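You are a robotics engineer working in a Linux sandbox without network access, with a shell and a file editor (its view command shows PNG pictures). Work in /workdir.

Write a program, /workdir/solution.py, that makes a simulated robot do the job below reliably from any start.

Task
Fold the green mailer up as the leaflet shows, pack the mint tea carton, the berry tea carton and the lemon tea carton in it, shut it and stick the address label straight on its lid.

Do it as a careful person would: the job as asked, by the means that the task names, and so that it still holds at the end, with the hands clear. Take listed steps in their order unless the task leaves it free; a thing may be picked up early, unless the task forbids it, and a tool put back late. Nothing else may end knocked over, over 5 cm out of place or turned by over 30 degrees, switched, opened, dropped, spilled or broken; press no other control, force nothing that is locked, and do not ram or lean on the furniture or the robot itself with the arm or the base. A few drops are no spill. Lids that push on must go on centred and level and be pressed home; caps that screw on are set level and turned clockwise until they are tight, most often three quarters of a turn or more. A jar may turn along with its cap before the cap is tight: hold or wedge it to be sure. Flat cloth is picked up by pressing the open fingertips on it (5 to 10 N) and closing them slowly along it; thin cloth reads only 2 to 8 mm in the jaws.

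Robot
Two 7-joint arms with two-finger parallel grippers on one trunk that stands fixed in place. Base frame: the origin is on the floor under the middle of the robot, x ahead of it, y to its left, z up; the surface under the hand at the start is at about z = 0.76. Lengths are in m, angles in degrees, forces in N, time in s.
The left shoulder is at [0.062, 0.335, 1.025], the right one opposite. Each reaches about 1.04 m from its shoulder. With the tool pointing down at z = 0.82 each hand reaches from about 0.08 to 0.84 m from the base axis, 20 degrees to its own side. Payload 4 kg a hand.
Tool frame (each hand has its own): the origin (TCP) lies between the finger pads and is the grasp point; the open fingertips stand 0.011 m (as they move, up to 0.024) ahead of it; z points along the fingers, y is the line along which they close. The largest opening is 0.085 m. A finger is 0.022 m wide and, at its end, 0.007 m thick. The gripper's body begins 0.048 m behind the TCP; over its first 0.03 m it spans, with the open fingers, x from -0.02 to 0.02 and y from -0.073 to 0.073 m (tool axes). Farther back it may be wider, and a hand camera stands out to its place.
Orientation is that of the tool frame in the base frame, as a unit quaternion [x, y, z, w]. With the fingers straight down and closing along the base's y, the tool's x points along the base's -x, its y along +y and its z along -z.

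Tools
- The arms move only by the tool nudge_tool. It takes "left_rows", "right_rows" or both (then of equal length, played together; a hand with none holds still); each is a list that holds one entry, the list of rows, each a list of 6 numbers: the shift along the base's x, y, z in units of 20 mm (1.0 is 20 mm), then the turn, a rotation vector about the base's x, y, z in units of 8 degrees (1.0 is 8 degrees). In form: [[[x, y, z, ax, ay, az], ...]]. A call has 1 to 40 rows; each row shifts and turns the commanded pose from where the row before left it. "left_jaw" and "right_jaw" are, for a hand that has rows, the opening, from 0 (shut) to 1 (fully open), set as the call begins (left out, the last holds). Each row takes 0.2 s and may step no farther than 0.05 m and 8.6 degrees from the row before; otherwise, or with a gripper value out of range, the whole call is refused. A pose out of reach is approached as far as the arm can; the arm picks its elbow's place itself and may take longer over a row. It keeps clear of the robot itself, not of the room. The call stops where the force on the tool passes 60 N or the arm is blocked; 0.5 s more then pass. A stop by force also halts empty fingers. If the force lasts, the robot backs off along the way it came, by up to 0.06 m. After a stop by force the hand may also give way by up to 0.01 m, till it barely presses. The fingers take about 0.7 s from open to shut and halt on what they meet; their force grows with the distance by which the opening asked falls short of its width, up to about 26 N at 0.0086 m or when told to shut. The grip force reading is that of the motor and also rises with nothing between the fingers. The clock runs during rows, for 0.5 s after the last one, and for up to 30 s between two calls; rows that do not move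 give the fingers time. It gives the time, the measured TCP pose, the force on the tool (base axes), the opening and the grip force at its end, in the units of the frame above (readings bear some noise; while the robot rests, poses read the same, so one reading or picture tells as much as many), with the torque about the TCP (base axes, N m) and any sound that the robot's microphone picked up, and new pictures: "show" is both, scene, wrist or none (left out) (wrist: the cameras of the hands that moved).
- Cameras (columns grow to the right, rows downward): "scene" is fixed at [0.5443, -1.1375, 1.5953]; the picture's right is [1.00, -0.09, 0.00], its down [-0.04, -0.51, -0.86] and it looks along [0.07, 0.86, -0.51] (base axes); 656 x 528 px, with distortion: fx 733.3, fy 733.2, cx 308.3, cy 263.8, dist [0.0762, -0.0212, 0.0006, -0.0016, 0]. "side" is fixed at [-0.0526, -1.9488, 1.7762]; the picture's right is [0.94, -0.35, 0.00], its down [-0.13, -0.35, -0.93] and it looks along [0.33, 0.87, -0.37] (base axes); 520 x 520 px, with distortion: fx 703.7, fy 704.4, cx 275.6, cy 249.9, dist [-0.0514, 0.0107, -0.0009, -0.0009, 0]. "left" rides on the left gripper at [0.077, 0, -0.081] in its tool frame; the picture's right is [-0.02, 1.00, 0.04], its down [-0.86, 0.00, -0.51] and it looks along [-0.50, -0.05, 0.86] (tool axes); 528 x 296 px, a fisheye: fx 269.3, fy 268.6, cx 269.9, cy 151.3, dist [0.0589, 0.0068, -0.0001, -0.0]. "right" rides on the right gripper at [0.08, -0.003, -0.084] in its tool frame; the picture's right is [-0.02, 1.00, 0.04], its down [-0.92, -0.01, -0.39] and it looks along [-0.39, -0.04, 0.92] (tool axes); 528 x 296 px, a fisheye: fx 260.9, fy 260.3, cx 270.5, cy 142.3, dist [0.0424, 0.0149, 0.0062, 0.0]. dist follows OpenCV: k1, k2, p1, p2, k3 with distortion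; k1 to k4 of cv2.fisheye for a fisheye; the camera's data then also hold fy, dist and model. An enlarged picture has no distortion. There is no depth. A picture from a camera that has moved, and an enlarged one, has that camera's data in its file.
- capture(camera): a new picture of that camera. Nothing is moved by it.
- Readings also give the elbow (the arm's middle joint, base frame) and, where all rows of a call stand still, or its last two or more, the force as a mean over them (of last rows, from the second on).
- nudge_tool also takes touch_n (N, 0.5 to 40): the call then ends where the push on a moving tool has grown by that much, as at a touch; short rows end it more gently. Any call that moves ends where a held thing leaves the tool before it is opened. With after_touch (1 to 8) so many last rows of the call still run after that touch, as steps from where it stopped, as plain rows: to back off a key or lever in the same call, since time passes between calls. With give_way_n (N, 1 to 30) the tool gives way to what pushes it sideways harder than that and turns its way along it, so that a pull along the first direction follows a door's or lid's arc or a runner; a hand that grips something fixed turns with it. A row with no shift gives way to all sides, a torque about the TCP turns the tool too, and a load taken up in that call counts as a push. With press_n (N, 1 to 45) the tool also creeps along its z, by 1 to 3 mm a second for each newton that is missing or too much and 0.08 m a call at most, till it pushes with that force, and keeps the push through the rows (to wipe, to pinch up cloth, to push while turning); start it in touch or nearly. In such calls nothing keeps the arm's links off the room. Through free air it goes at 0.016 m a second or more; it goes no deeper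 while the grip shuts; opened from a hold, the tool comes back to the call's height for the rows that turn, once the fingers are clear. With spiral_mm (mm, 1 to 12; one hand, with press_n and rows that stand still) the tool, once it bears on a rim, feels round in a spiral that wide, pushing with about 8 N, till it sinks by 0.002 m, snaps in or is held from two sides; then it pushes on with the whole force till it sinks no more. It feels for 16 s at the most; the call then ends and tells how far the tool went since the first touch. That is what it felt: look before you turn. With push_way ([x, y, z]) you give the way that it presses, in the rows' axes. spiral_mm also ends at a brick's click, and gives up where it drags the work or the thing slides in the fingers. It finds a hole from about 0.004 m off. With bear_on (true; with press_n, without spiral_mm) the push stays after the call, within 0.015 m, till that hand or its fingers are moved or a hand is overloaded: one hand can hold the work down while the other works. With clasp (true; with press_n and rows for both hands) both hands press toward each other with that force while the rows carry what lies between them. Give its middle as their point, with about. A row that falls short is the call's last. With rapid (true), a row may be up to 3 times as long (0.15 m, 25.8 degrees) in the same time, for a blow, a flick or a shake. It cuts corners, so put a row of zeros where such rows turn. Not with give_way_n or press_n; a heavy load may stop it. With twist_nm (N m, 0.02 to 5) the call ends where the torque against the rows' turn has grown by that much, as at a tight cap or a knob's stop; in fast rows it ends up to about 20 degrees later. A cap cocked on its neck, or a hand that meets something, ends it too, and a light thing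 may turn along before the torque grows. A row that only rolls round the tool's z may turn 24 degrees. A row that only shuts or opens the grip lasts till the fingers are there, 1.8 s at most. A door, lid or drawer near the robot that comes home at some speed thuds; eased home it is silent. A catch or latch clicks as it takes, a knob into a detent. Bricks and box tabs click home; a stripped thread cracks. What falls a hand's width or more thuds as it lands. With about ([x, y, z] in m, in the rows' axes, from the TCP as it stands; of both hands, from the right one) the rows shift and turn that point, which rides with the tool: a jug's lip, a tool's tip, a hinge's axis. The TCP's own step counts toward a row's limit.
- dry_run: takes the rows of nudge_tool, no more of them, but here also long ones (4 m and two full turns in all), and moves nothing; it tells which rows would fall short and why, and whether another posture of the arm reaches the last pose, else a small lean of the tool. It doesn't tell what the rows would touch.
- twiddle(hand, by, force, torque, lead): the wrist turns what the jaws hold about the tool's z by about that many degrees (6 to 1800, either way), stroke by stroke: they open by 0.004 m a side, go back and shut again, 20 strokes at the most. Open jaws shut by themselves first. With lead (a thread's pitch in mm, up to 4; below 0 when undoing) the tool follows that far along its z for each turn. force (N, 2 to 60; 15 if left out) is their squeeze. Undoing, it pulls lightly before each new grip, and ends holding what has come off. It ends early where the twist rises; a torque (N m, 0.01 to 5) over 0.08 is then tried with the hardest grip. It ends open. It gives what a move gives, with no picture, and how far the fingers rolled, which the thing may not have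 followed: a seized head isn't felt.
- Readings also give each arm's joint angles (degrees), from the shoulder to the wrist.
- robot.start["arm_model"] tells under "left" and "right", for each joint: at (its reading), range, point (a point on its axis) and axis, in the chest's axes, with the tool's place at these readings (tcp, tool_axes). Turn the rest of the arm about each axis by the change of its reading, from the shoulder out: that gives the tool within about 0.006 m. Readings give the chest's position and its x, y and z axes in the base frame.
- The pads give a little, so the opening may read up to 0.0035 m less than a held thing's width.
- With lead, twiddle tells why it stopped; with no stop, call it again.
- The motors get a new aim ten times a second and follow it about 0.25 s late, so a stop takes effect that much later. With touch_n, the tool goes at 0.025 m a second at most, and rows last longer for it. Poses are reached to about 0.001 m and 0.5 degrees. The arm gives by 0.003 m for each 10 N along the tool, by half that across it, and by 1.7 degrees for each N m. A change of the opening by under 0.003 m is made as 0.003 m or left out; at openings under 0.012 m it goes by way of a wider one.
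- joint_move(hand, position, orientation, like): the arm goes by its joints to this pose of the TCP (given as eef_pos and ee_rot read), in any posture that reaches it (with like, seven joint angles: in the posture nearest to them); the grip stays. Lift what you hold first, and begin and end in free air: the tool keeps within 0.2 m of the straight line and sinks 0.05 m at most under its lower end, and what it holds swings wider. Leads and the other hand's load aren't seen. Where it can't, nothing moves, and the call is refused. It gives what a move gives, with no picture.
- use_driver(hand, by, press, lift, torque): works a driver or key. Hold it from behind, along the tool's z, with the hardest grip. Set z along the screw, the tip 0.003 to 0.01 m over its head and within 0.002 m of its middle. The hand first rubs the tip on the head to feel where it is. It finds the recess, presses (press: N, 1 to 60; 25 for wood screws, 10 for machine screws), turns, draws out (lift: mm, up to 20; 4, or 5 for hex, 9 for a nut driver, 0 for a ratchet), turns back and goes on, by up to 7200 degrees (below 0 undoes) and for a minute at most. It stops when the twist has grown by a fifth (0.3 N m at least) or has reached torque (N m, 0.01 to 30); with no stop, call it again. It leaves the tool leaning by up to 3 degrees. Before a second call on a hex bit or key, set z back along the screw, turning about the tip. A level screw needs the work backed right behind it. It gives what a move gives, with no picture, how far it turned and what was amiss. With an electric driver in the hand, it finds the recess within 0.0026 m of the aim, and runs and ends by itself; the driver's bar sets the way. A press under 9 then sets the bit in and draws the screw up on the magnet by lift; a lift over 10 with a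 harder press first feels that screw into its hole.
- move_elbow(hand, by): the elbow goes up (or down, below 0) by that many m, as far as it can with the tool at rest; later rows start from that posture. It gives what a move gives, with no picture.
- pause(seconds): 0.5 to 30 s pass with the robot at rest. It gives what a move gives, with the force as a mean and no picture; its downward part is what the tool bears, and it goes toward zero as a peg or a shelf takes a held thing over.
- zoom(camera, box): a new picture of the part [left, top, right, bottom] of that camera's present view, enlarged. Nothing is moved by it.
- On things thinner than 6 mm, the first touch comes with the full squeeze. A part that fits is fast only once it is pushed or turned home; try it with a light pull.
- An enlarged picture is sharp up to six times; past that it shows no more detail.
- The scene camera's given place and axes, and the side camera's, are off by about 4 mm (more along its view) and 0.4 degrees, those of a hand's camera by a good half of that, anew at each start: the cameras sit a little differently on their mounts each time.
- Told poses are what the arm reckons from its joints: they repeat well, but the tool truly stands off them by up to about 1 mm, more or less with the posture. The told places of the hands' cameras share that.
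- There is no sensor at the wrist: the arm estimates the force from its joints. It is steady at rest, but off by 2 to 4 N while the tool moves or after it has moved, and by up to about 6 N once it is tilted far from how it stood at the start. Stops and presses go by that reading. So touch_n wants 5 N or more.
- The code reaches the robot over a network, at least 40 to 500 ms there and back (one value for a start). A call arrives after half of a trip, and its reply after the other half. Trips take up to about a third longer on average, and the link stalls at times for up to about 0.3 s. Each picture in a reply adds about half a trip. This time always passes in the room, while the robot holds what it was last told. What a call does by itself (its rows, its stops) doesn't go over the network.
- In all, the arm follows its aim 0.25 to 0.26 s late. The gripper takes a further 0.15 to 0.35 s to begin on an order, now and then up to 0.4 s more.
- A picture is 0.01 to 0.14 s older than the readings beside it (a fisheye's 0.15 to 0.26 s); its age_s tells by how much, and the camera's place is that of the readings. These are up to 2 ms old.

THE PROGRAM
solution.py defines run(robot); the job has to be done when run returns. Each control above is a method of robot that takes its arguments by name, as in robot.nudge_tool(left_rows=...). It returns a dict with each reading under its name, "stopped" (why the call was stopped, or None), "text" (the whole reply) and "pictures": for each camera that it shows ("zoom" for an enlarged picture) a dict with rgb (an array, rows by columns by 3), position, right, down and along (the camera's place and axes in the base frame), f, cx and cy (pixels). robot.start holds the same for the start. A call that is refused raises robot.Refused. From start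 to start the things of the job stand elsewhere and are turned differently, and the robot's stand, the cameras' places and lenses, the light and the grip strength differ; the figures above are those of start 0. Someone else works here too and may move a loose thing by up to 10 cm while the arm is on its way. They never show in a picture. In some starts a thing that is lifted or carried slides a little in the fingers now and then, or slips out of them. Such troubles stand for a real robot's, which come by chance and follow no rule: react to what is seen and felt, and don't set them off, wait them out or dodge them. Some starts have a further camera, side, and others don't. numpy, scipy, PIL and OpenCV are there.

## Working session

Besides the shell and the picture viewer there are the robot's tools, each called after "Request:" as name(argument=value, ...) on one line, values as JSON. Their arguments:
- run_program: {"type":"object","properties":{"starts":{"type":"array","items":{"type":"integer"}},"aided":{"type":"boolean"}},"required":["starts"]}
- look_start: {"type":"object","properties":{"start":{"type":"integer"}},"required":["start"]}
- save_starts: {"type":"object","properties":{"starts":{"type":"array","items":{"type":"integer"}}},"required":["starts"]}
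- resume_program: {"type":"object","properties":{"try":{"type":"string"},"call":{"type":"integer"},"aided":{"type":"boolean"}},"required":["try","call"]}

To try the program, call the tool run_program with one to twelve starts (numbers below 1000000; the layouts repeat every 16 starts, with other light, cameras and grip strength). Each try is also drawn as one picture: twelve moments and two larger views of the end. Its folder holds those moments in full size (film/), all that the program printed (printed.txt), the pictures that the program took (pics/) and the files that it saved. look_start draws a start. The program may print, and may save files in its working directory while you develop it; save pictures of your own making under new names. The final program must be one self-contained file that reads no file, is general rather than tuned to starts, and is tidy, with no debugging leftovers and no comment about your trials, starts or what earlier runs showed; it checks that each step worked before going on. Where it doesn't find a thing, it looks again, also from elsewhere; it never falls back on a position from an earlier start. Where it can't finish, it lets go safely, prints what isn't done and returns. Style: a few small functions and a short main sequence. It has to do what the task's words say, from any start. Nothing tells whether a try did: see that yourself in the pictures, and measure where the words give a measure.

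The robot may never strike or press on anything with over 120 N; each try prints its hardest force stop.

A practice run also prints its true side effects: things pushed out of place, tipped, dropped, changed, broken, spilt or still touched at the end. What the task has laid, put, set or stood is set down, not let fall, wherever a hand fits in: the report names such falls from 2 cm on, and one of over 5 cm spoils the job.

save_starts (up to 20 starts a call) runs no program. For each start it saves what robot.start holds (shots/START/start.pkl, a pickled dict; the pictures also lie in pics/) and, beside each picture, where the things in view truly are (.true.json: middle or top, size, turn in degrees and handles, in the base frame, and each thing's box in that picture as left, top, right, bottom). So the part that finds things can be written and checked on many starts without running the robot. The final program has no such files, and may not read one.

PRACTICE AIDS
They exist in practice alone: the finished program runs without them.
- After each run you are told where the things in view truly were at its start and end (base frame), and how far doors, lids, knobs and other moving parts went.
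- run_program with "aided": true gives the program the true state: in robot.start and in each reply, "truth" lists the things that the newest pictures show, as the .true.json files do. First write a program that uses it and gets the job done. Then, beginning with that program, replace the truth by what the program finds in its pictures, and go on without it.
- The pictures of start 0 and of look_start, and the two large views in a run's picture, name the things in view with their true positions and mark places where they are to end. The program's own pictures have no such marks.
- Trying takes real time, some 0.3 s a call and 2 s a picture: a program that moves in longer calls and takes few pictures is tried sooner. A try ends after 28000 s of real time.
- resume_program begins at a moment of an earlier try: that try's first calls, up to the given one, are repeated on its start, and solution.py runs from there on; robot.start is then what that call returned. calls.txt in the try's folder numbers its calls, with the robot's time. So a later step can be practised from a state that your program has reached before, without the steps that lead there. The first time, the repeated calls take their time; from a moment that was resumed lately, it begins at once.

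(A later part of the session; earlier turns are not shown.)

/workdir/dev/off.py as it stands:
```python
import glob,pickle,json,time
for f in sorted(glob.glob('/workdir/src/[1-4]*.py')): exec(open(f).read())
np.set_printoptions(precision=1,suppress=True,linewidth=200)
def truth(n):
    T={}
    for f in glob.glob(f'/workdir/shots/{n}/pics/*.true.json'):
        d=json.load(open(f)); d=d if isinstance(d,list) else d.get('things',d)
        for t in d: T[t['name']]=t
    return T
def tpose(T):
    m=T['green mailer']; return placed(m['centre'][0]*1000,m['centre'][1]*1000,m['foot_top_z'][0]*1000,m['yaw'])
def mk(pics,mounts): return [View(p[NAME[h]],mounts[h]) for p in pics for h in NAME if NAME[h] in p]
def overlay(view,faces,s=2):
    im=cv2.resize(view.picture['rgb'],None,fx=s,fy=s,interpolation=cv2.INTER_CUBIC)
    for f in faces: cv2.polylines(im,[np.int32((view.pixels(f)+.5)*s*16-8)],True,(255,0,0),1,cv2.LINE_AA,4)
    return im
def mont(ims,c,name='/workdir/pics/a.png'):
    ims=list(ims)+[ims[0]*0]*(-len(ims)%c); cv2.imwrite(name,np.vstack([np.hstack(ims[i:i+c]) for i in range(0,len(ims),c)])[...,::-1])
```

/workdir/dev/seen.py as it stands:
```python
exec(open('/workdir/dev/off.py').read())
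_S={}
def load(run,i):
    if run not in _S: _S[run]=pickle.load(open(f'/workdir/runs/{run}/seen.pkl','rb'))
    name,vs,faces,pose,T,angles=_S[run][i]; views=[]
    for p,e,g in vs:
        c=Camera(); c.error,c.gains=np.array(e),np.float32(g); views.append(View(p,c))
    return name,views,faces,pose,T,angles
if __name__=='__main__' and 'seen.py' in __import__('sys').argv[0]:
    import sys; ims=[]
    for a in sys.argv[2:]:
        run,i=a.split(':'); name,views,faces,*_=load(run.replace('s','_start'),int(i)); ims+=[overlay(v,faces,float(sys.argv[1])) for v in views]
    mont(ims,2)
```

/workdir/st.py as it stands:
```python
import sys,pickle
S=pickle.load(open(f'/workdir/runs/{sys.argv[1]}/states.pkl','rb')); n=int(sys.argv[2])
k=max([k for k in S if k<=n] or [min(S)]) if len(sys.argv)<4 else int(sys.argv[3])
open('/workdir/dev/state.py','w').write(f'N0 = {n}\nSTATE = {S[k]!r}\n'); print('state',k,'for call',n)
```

```bash
cd /workdir
grep -E "see mailer" runs/054_start27/log.txt | tail -8 | cut -c1-150; python3 - <<'E'
import pickle,numpy as np
for n in range(16):
    S=pickle.load(open(f'/workdir/shots/{n}/start.pkl','rb')); print(n,np.round(S['left_joint angles']).astype(int),np.round(S['right_joint angles']).astype(int))
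print({k:(np.round(v,3).tolist() if k!='joints' else [(j['point'],j['axis']) for j in v][:2]) for k,v in S['arm_model']['left'].items()})
E
python3 dev/seen.py 1.2 054s24:27 054s27:35
```

```text
#342 [44] see mailer q=0.57 [590.1  25.6 760.8 -79.8] err [ 0.1 -1.9 -0.2  0.2] tilt 0 lid=90 tuck=90 Lw=90 Rw=90 | Lw=52 Rw=53 tuck=36
#342 [45] see mailer q=0.44 [590.2  25.  760.8 -79.8] err [ 0.6 -1.9 -0.2  0.2] tilt 0 lid=21 tuck=59 Lw=24 Rw=45 | Lw=52 Rw=53 tuck=36
#342 [46] see mailer q=0.50 [590.1  25.6 760.8 -79.8] err [ 0.  -1.9 -0.2  0.2] tilt 0 lid=-31 tuck=-5 Lw=2 Rw=0 | Lw=52 Rw=53 tuck=36
#346 [47] see mailer q=0.63 [590.9  26.6 760.8 -79.5] err [-0.8 -1.  -0.2  0.5] tilt 0 lid=90 tuck=90 Lw=90 Rw=90 | Lw=52 Rw=53 tuck=36
#346 [48] see mailer q=0.11 [579.5  29.  760.8 -94.4] err [ -5.2 -11.8  -0.2 -14.4] tilt 0 lid=77 tuck=45 Lw=45 Rw=45 | Lw=52 Rw=53 tuck=36
#346 [49] see mailer q=0.29 [591.1  26.8 760.8 -79.5] err [-0.9 -0.8 -0.2  0.5] tilt 0 lid=-18 tuck=1 Lw=0 Rw=0 | Lw=52 Rw=53 tuck=36
#367 [53] see mailer q=0.49 [601.5  31.6 760.8 -70.3] err [-3.9 10.3 -0.2  9.7] tilt 0  | B=89 Lw=52 tuck=36
#367 [54] see mailer q=0.53 [601.6  32.1 760.8 -70.4] err [-4.3 10.5 -0.2  9.6] tilt 0  | B=89 Lw=52 tuck=36
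0 [  19   10   38   93   -6   80 -161] [ 47  19   2  80  -1  81 135]
1 [-19  25 -49  82  19  81 150] [-32  31 -69  85  28  84 143]
2 [   6   13   33   85   -7   84 -152] [ 44  17   0  77   0  87 137]
3 [  -3   36   42   71  -23   82 -138] [ 25  27 -16  78   7  76 139]
4 [-21  20 -42  86  14  78 158] [  6  21 -31  85  11  78 142]
5 [-42  43 -80  81  42  90 146] [ 18  23 -21  75   8  83 141]
6 [ -8  31 -45  78  22  79 143] [  2  17 -34  78  10  87 145]
7 [-51  38 -95  89  38  94 138] [ 40  18  -4  86   1  76 135]
8 [  35   29   67   93  -28   76 -143] [ 36  17  -8  88   3  74 135]
9 [  28   26   54   87  -21   78 -153] [ -2  33 -38  79  20  75 143]
10 [ -49   30 -100   90   30   95  130] [  1  33 -38  75  20  78 142]
11 [  -6   14   32   81   -8   87 -142] [ 50  24   1  70   0  86 131]
12 [116 -39  75  95  38  95 139] [ 22  23 -17  73   6  85 142]
13 [  20   12   36   92   -7   78 -163] [ 43  19  -3  81   1  80 135]
14 [  14   20   31   84  -10   79 -162] [ 48  20   2  73  -1  87 134]
15 [  17   24   36   85  -14   75 -160] [ 39  15  -3  80   1  85 138]Traceback (most recent call last):
  File "<stdin>", line 4, in <module>
    return _wrapfunc(a, 'round', decimals=decimals, out=out)
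    return _wrapit(obj, method, *args, **kwds)
    result = getattr(arr, method)(*args, **kwds)
numpy._core._exceptions._UFuncOutputCastingError: Cannot cast ufunc 'multiply' output from dtype('float64') to dtype('bool') with casting rule 'same_kind'
```

View /workdir/pics/a.png

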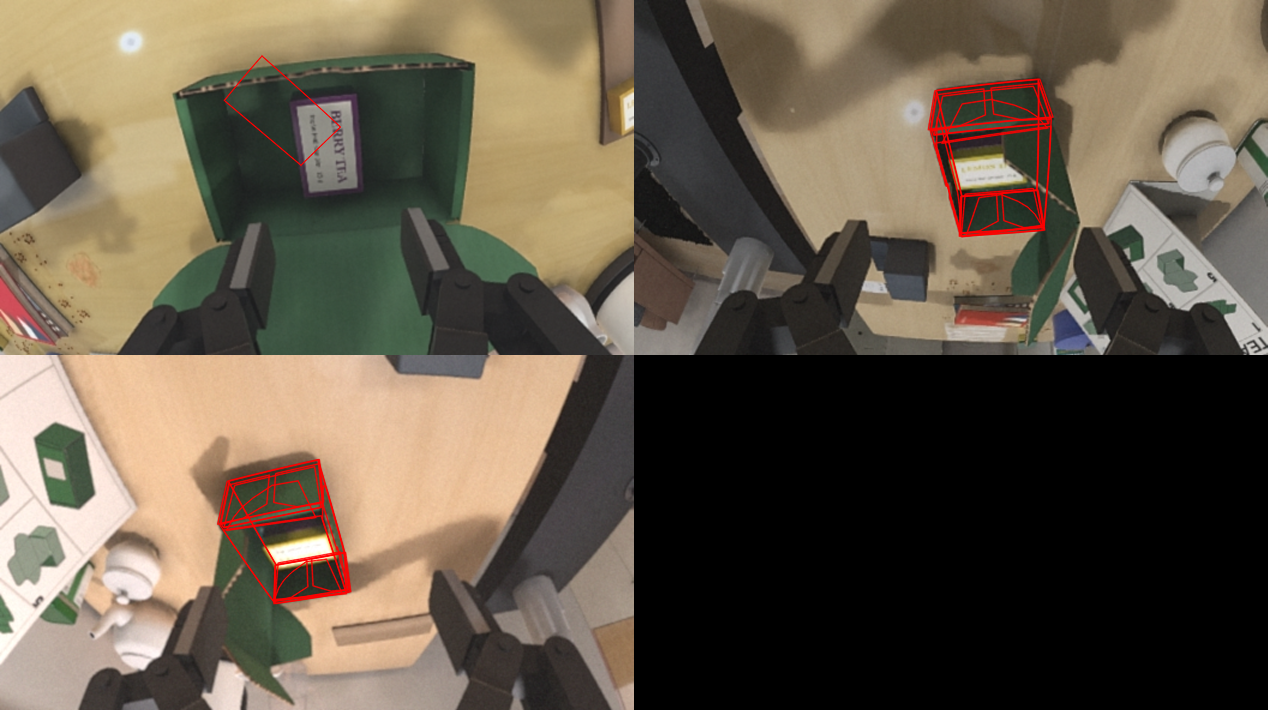

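```bash
cd /workdir && cat mk.sh && wc -l src/*.py dev/*.py | tail -60
```

```text
#!/bin/bash
# mk.sh EXP [TRY CALL [STATEKEY]]
cd /workdir
if [ -n "$2" ]; then python3 st.py $2 $3 $4; else echo "STATE = None" > dev/state.py; fi
cat src/*.py dev/dbg.py dev/state.py dev/$1.py > solution.py; python3 -m py_compile solution.py
   69 src/10_geom.py
  135 src/20_arms.py
   45 src/30_model.py
  242 src/40_vision.py
  208 src/45_common.py
  305 src/50_fold.py
  161 src/60_pack.py
   67 dev/base.py
   34 dev/cam.py
   50 dev/clear.py
  119 dev/dbg.py
   25 dev/e1.py
   33 dev/e2.py
   35 dev/e3.py
   18 dev/e4.py
   39 dev/fake.py
   36 dev/label_exp.py
   23 dev/lay.py
   20 dev/lay2.py
   18 dev/off.py
   13 dev/seen.py
    1 dev/state.py
   13 dev/why.py
    6 dev/x1.py
   36 dev/x2.py
   12 dev/x3.py
   22 dev/x4.py
 1785 total
```

```bash
cd /workdir && cat src/10_geom.py src/20_arms.py src/30_model.py
```

```text
import re

import cv2
import numpy as np
from scipy.spatial.transform import Rotation

LEFT, RIGHT = -1, 1
NAME = {LEFT: "left", RIGHT: "right"}
X, Y, Z = np.eye(3)
TIP = 24.0


def sin(degrees):
    return np.sin(np.radians(degrees))


def cos(degrees):
    return np.cos(np.radians(degrees))


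def bearing(vector):
    return np.degrees(np.arctan2(vector[1], vector[0]))


def wrap(degrees, near=0, period=360):
    return (degrees - near + period / 2) % period - period / 2 + near


def unit(vector):
    return np.asarray(vector, float) / np.linalg.norm(vector)


def shift(*offset):
    pose = np.eye(4)
    pose[:3, 3] = np.ravel(offset)
    return pose


def turn(axis, degrees, about=(0, 0, 0)):
    pose = np.eye(4)
    pose[:3, :3] = Rotation.from_rotvec(unit(axis) * np.radians(degrees)).as_matrix()
    return shift(about) @ pose @ shift(np.negative(about))


def apply(pose, points):
    return np.asarray(points, float) @ pose[:3, :3].T + pose[:3, 3]


def tool(place, along=-Z, camera=-Y, point=(0, 0, TIP)):
    """The tool pose with its fingers `along`, its camera toward `camera` and its `point` at `place`."""
    z = unit(along)
    x = unit(camera - z * np.dot(camera, z))
    pose = np.eye(4)
    pose[:3, :3] = np.column_stack([x, np.cross(z, x), z])
    return shift(place) @ pose @ shift(np.negative(point))


def fingertip(opening):
    """How far the fingertips stand ahead of the TCP."""
    return np.interp(opening, [0, 30, 51, 70, 85], [24, 23.5, 21, 16, 11])


def leaning(toward, degrees):
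    """The direction of the fingers of a hand that leans `toward` a level direction."""
    return -unit(toward) * sin(degrees) - Z * cos(degrees)


def steps(first, last, size):
    return np.linspace(first, last, int(np.ceil(abs(last - first) / size)) + 1)


class Unfinished(Exception):
    """A step did not work."""


class Slipped(Unfinished):
    """A held thing has left the fingers."""


DOWN = Rotation.from_matrix(tool((0, 0, 0), camera=X)[:3, :3])


def lean_and_heading(pose, near):
    """Splits a tool's turn into its lean and the heading of its camera, taken within half a turn of `near`."""
    axis = np.cross(-Z, pose[:3, 2])
    lean = axis / (np.linalg.norm(axis) + 1e-9) * np.arccos(np.clip(-pose[2, 2], -1, 1))
    heading = bearing(Rotation.from_rotvec(-lean).apply(pose[:3, 0]))
    return np.r_[lean, np.radians(wrap(heading, near))]


def row(first, last):
    spin = Rotation.from_matrix(last[:3, :3] @ first[:3, :3].T).as_rotvec(degrees=True)
    return np.r_[(last[:3, 3] - first[:3, 3]) / 20, spin / 8]


def advance(pose, step):
    moved = shift(step[:3] * 20) @ pose
    moved[:3, :3] = Rotation.from_rotvec(step[3:] * 8, degrees=True).as_matrix() @ pose[:3, :3]
    return moved


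def shoulder(hand):
    return np.array([62, -335 * hand, 1025])


def wrist_reach(hand, pose):
    return np.linalg.norm(apply(pose, (0, 0, -309)) - shoulder(hand))


def within_reach(hand, pose):
    """Leans a pose toward the shoulder as far as the arm's length demands."""
    inward = shoulder(hand) - pose[:3, 3]
    poses = (turn(np.cross(Z, inward), angle, pose[:3, 3]) @ pose for angle in range(45))
    return next((pose for pose in poses if wrist_reach(hand, pose) < 715), pose)


class Arms:
    """Both arms, moved along lists of tool poses, and their cameras."""

    def __init__(self, robot):
        self.robot, self.reading, self.clicks = robot, robot.start, 0
        self.aim = {hand: self.pose(hand) for hand in NAME}
        self.holding, self.exits = {hand: False for hand in NAME}, {}
        self.cameras = {hand: Camera() for hand in NAME}

    def read(self, reply):
        self.reading = reply
        self.clicks += "".join(re.findall("heard:.*", reply["text"])).count("click")

    def pose(self, hand):
        pose = shift(np.multiply(self.reading[NAME[hand] + "_eef_pos"], 1000))
        pose[:3, :3] = Rotation.from_quat(self.reading[NAME[hand] + "_ee_rot"]).as_matrix()
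        return pose

    def force(self, hand):
        return np.array(self.reading[NAME[hand] + "_contact_force"])

    def opening(self, hand):
        return self.reading[NAME[hand] + "_gripper_width"] * 1000

    def track(self, paths, stride):
        """Splits the paths into steps that are short enough for one row each."""
        track = [self.aim]
        for goals in zip(*paths.values()):
            start = track[-1]
            legs = {hand: row(start[hand], goal) for hand, goal in zip(paths, goals)}
            count = int(max(max(np.linalg.norm(leg[:3]) * 20 / stride, np.linalg.norm(leg[3:])) for leg in legs.values()) - 1e-6) + 1
            track += [{hand: advance(start[hand], leg * (n + 1) / count) for hand, leg in legs.items()} for n in range(count)]
        return track[1:]

    def move_both(self, paths, stride=30, jaw=None, loaded=False, **options):
        """Follows the paths together and tells whether a touch ended the motion.

        The rows start from the measured pose, or from the last aim where the hand is `loaded` on purpose."""
        if not loaded:
            self.aim.update({hand: self.pose(hand) for hand in paths})
        if jaw is not None:
            options.update({NAME[hand] + "_jaw": float(min(jaw / 85, 1)) for hand in paths})
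            self.holding.update(dict.fromkeys(paths, False))
        track = self.track(paths, stride)
        while track:
            legs = list(zip([self.aim] + track, track[:40]))
            rows = {NAME[hand] + "_rows": [[row(a[hand], b[hand]).tolist() for a, b in legs]] for hand in paths}
            self.read(self.robot.nudge_tool(**rows, **options))
            stop = self.reading["stopped"]
            self.aim.update({hand: self.pose(hand) for hand in paths} if stop or "press_n" in options else legs[-1][1])
            if stop and "left the tool" in stop:
                if any(self.holding[hand] for hand in paths):
                    raise Slipped("it slipped out of the fingers")
            elif stop and "touch_n" in options:
                return True
            elif stop:
                raise Unfinished("something is in a hand's way")
            track = track[int(re.search(r"in row (\d+)", self.reading["text"])[1]) if stop else 40:]
        return False

    def move(self, hand, path, **options):
        return self.move_both({hand: path}, **options)

    def route(self, hand, goal, height, count=9):
        """The way to a pose: up to `height`, across while the wrist turns within its range, and down."""
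        start = self.pose(hand)
        wound = bearing(start[:3, 3] - shoulder(hand)) + hand * self.reading[NAME[hand] + "_joint angles"][6]
        ends = [np.r_[lean_and_heading(pose, near), pose[:2, 3], max(pose[2, 3], height)] for pose, near in ((start, wound), (goal, 35 * hand))]
        path = []
        for state in np.linspace(*ends, count):
            path.append(shift(state[4:]))
            path[-1][:3, :3] = (Rotation.from_rotvec(state[:3]) * Rotation.from_rotvec(state[3] * Z) * DOWN).as_matrix()
        return [within_reach(hand, pose) for pose in path] + [goal]

    def travel(self, goals, height, **options):
        self.move_both({hand: self.route(hand, goal, height) for hand, goal in goals.items()}, **options)

    def grip(self, hand, opening):
        self.move(hand, [self.aim[hand]], jaw=opening, loaded=True)
        self.holding[hand] = self.opening(hand) > opening + 0.2 and self.reading[NAME[hand] + "_grasp_force"] > 3
        return self.opening(hand)

    def wait(self, seconds):
        self.read(self.robot.pause(seconds=seconds))

    def look(self, *hands):
        self.wait(0.5)
        return [View(self.robot.capture(camera=NAME[hand])["pictures"][NAME[hand]], self.cameras[hand]) for hand in hands]


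FRONT, BACK, LID, TUCK = (np.array([0, v, 1.5]) for v in (-54, 54, 122, 226.7))
HUB, WORK_X = np.array([0, 40, 0]), 520
LABEL_PLACE = shift(20, 2, 70)
CARTON, LABEL, FEEDER = (71, 40, 0), (50, 70, 0), (120, 105, 60)


def mirrored(half):
    return half + [(-u, v) for u, v in half[::-1]]


def blank():
    """The mailer's panels as they lie flat: name -> (parent, point on the crease, its axis, outline)."""
    panels = {
        "base": (None, None, None, mirrored([(88.2, -54), (88.2, 54)])),
        "front": ("base", FRONT, -X, mirrored([(0, -111.5), (7, -114.5), (10, -121.5), (86.3, -121.5), (86.3, -54)])),
        "back": ("base", BACK, X, mirrored([(86.3, 54), (86.3, 122)])),
        "lid": ("back", LID, X, mirrored([(78, 122), (78, 226.7)])),
        "tuck": ("lid", TUCK, X, mirrored([(72.7, 226.7), (72.7, 268), (69.8, 279), (61.7, 287), (50.7, 290)])),
    }
    sides = {
        "front ear": ("front", 84.8, [(84.8, -57), (135, -57), (135, -104.5), (110, -118), (84.8, -120)]),
        "back ear": ("back", 84.8, [(84.8, 57), (135, 57), (135, 104.5), (110, 118), (84.8, 120)]),
        "outer": ("base", 88.2, [(88.2, -55.5), (156.3, -55.5), (156.3, 55.5), (88.2, 55.5)]),
        "top": ("outer", 156.3, [(156.3, -52), (163, -52), (163, 52), (156.3, 52)]),
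        "inner": ("top", 163, [(163, -51.5), (229, -48.3), (229, 48.3), (163, 51.5)]),
        "wing": ("lid", 76.6, [(76.6, 125), (95, 130), (108, 137), (120, 148), (136, 169), (136, 199.5), (76.6, 221)]),
    }
    for side in NAME:
        for name, (parent, crease, outline) in sides.items():
            parent = parent if parent in panels else (parent, side)
            panels[name, side] = (parent, (side * crease, 0, 1.5), -side * Y, [(side * u, v) for u, v in outline])
    return panels


PANELS = blank()
LOOSE = ["front", "back", "lid", "tuck"] + [(name, side) for name in ("outer", "wing") for side in NAME]


def panel_poses(angles):
    poses = {}
    for name, (parent, crease, axis, _) in PANELS.items():
        poses[name] = poses[parent] @ turn(axis, angles.get(name, 0), crease) if parent else np.eye(4)
    return poses
```

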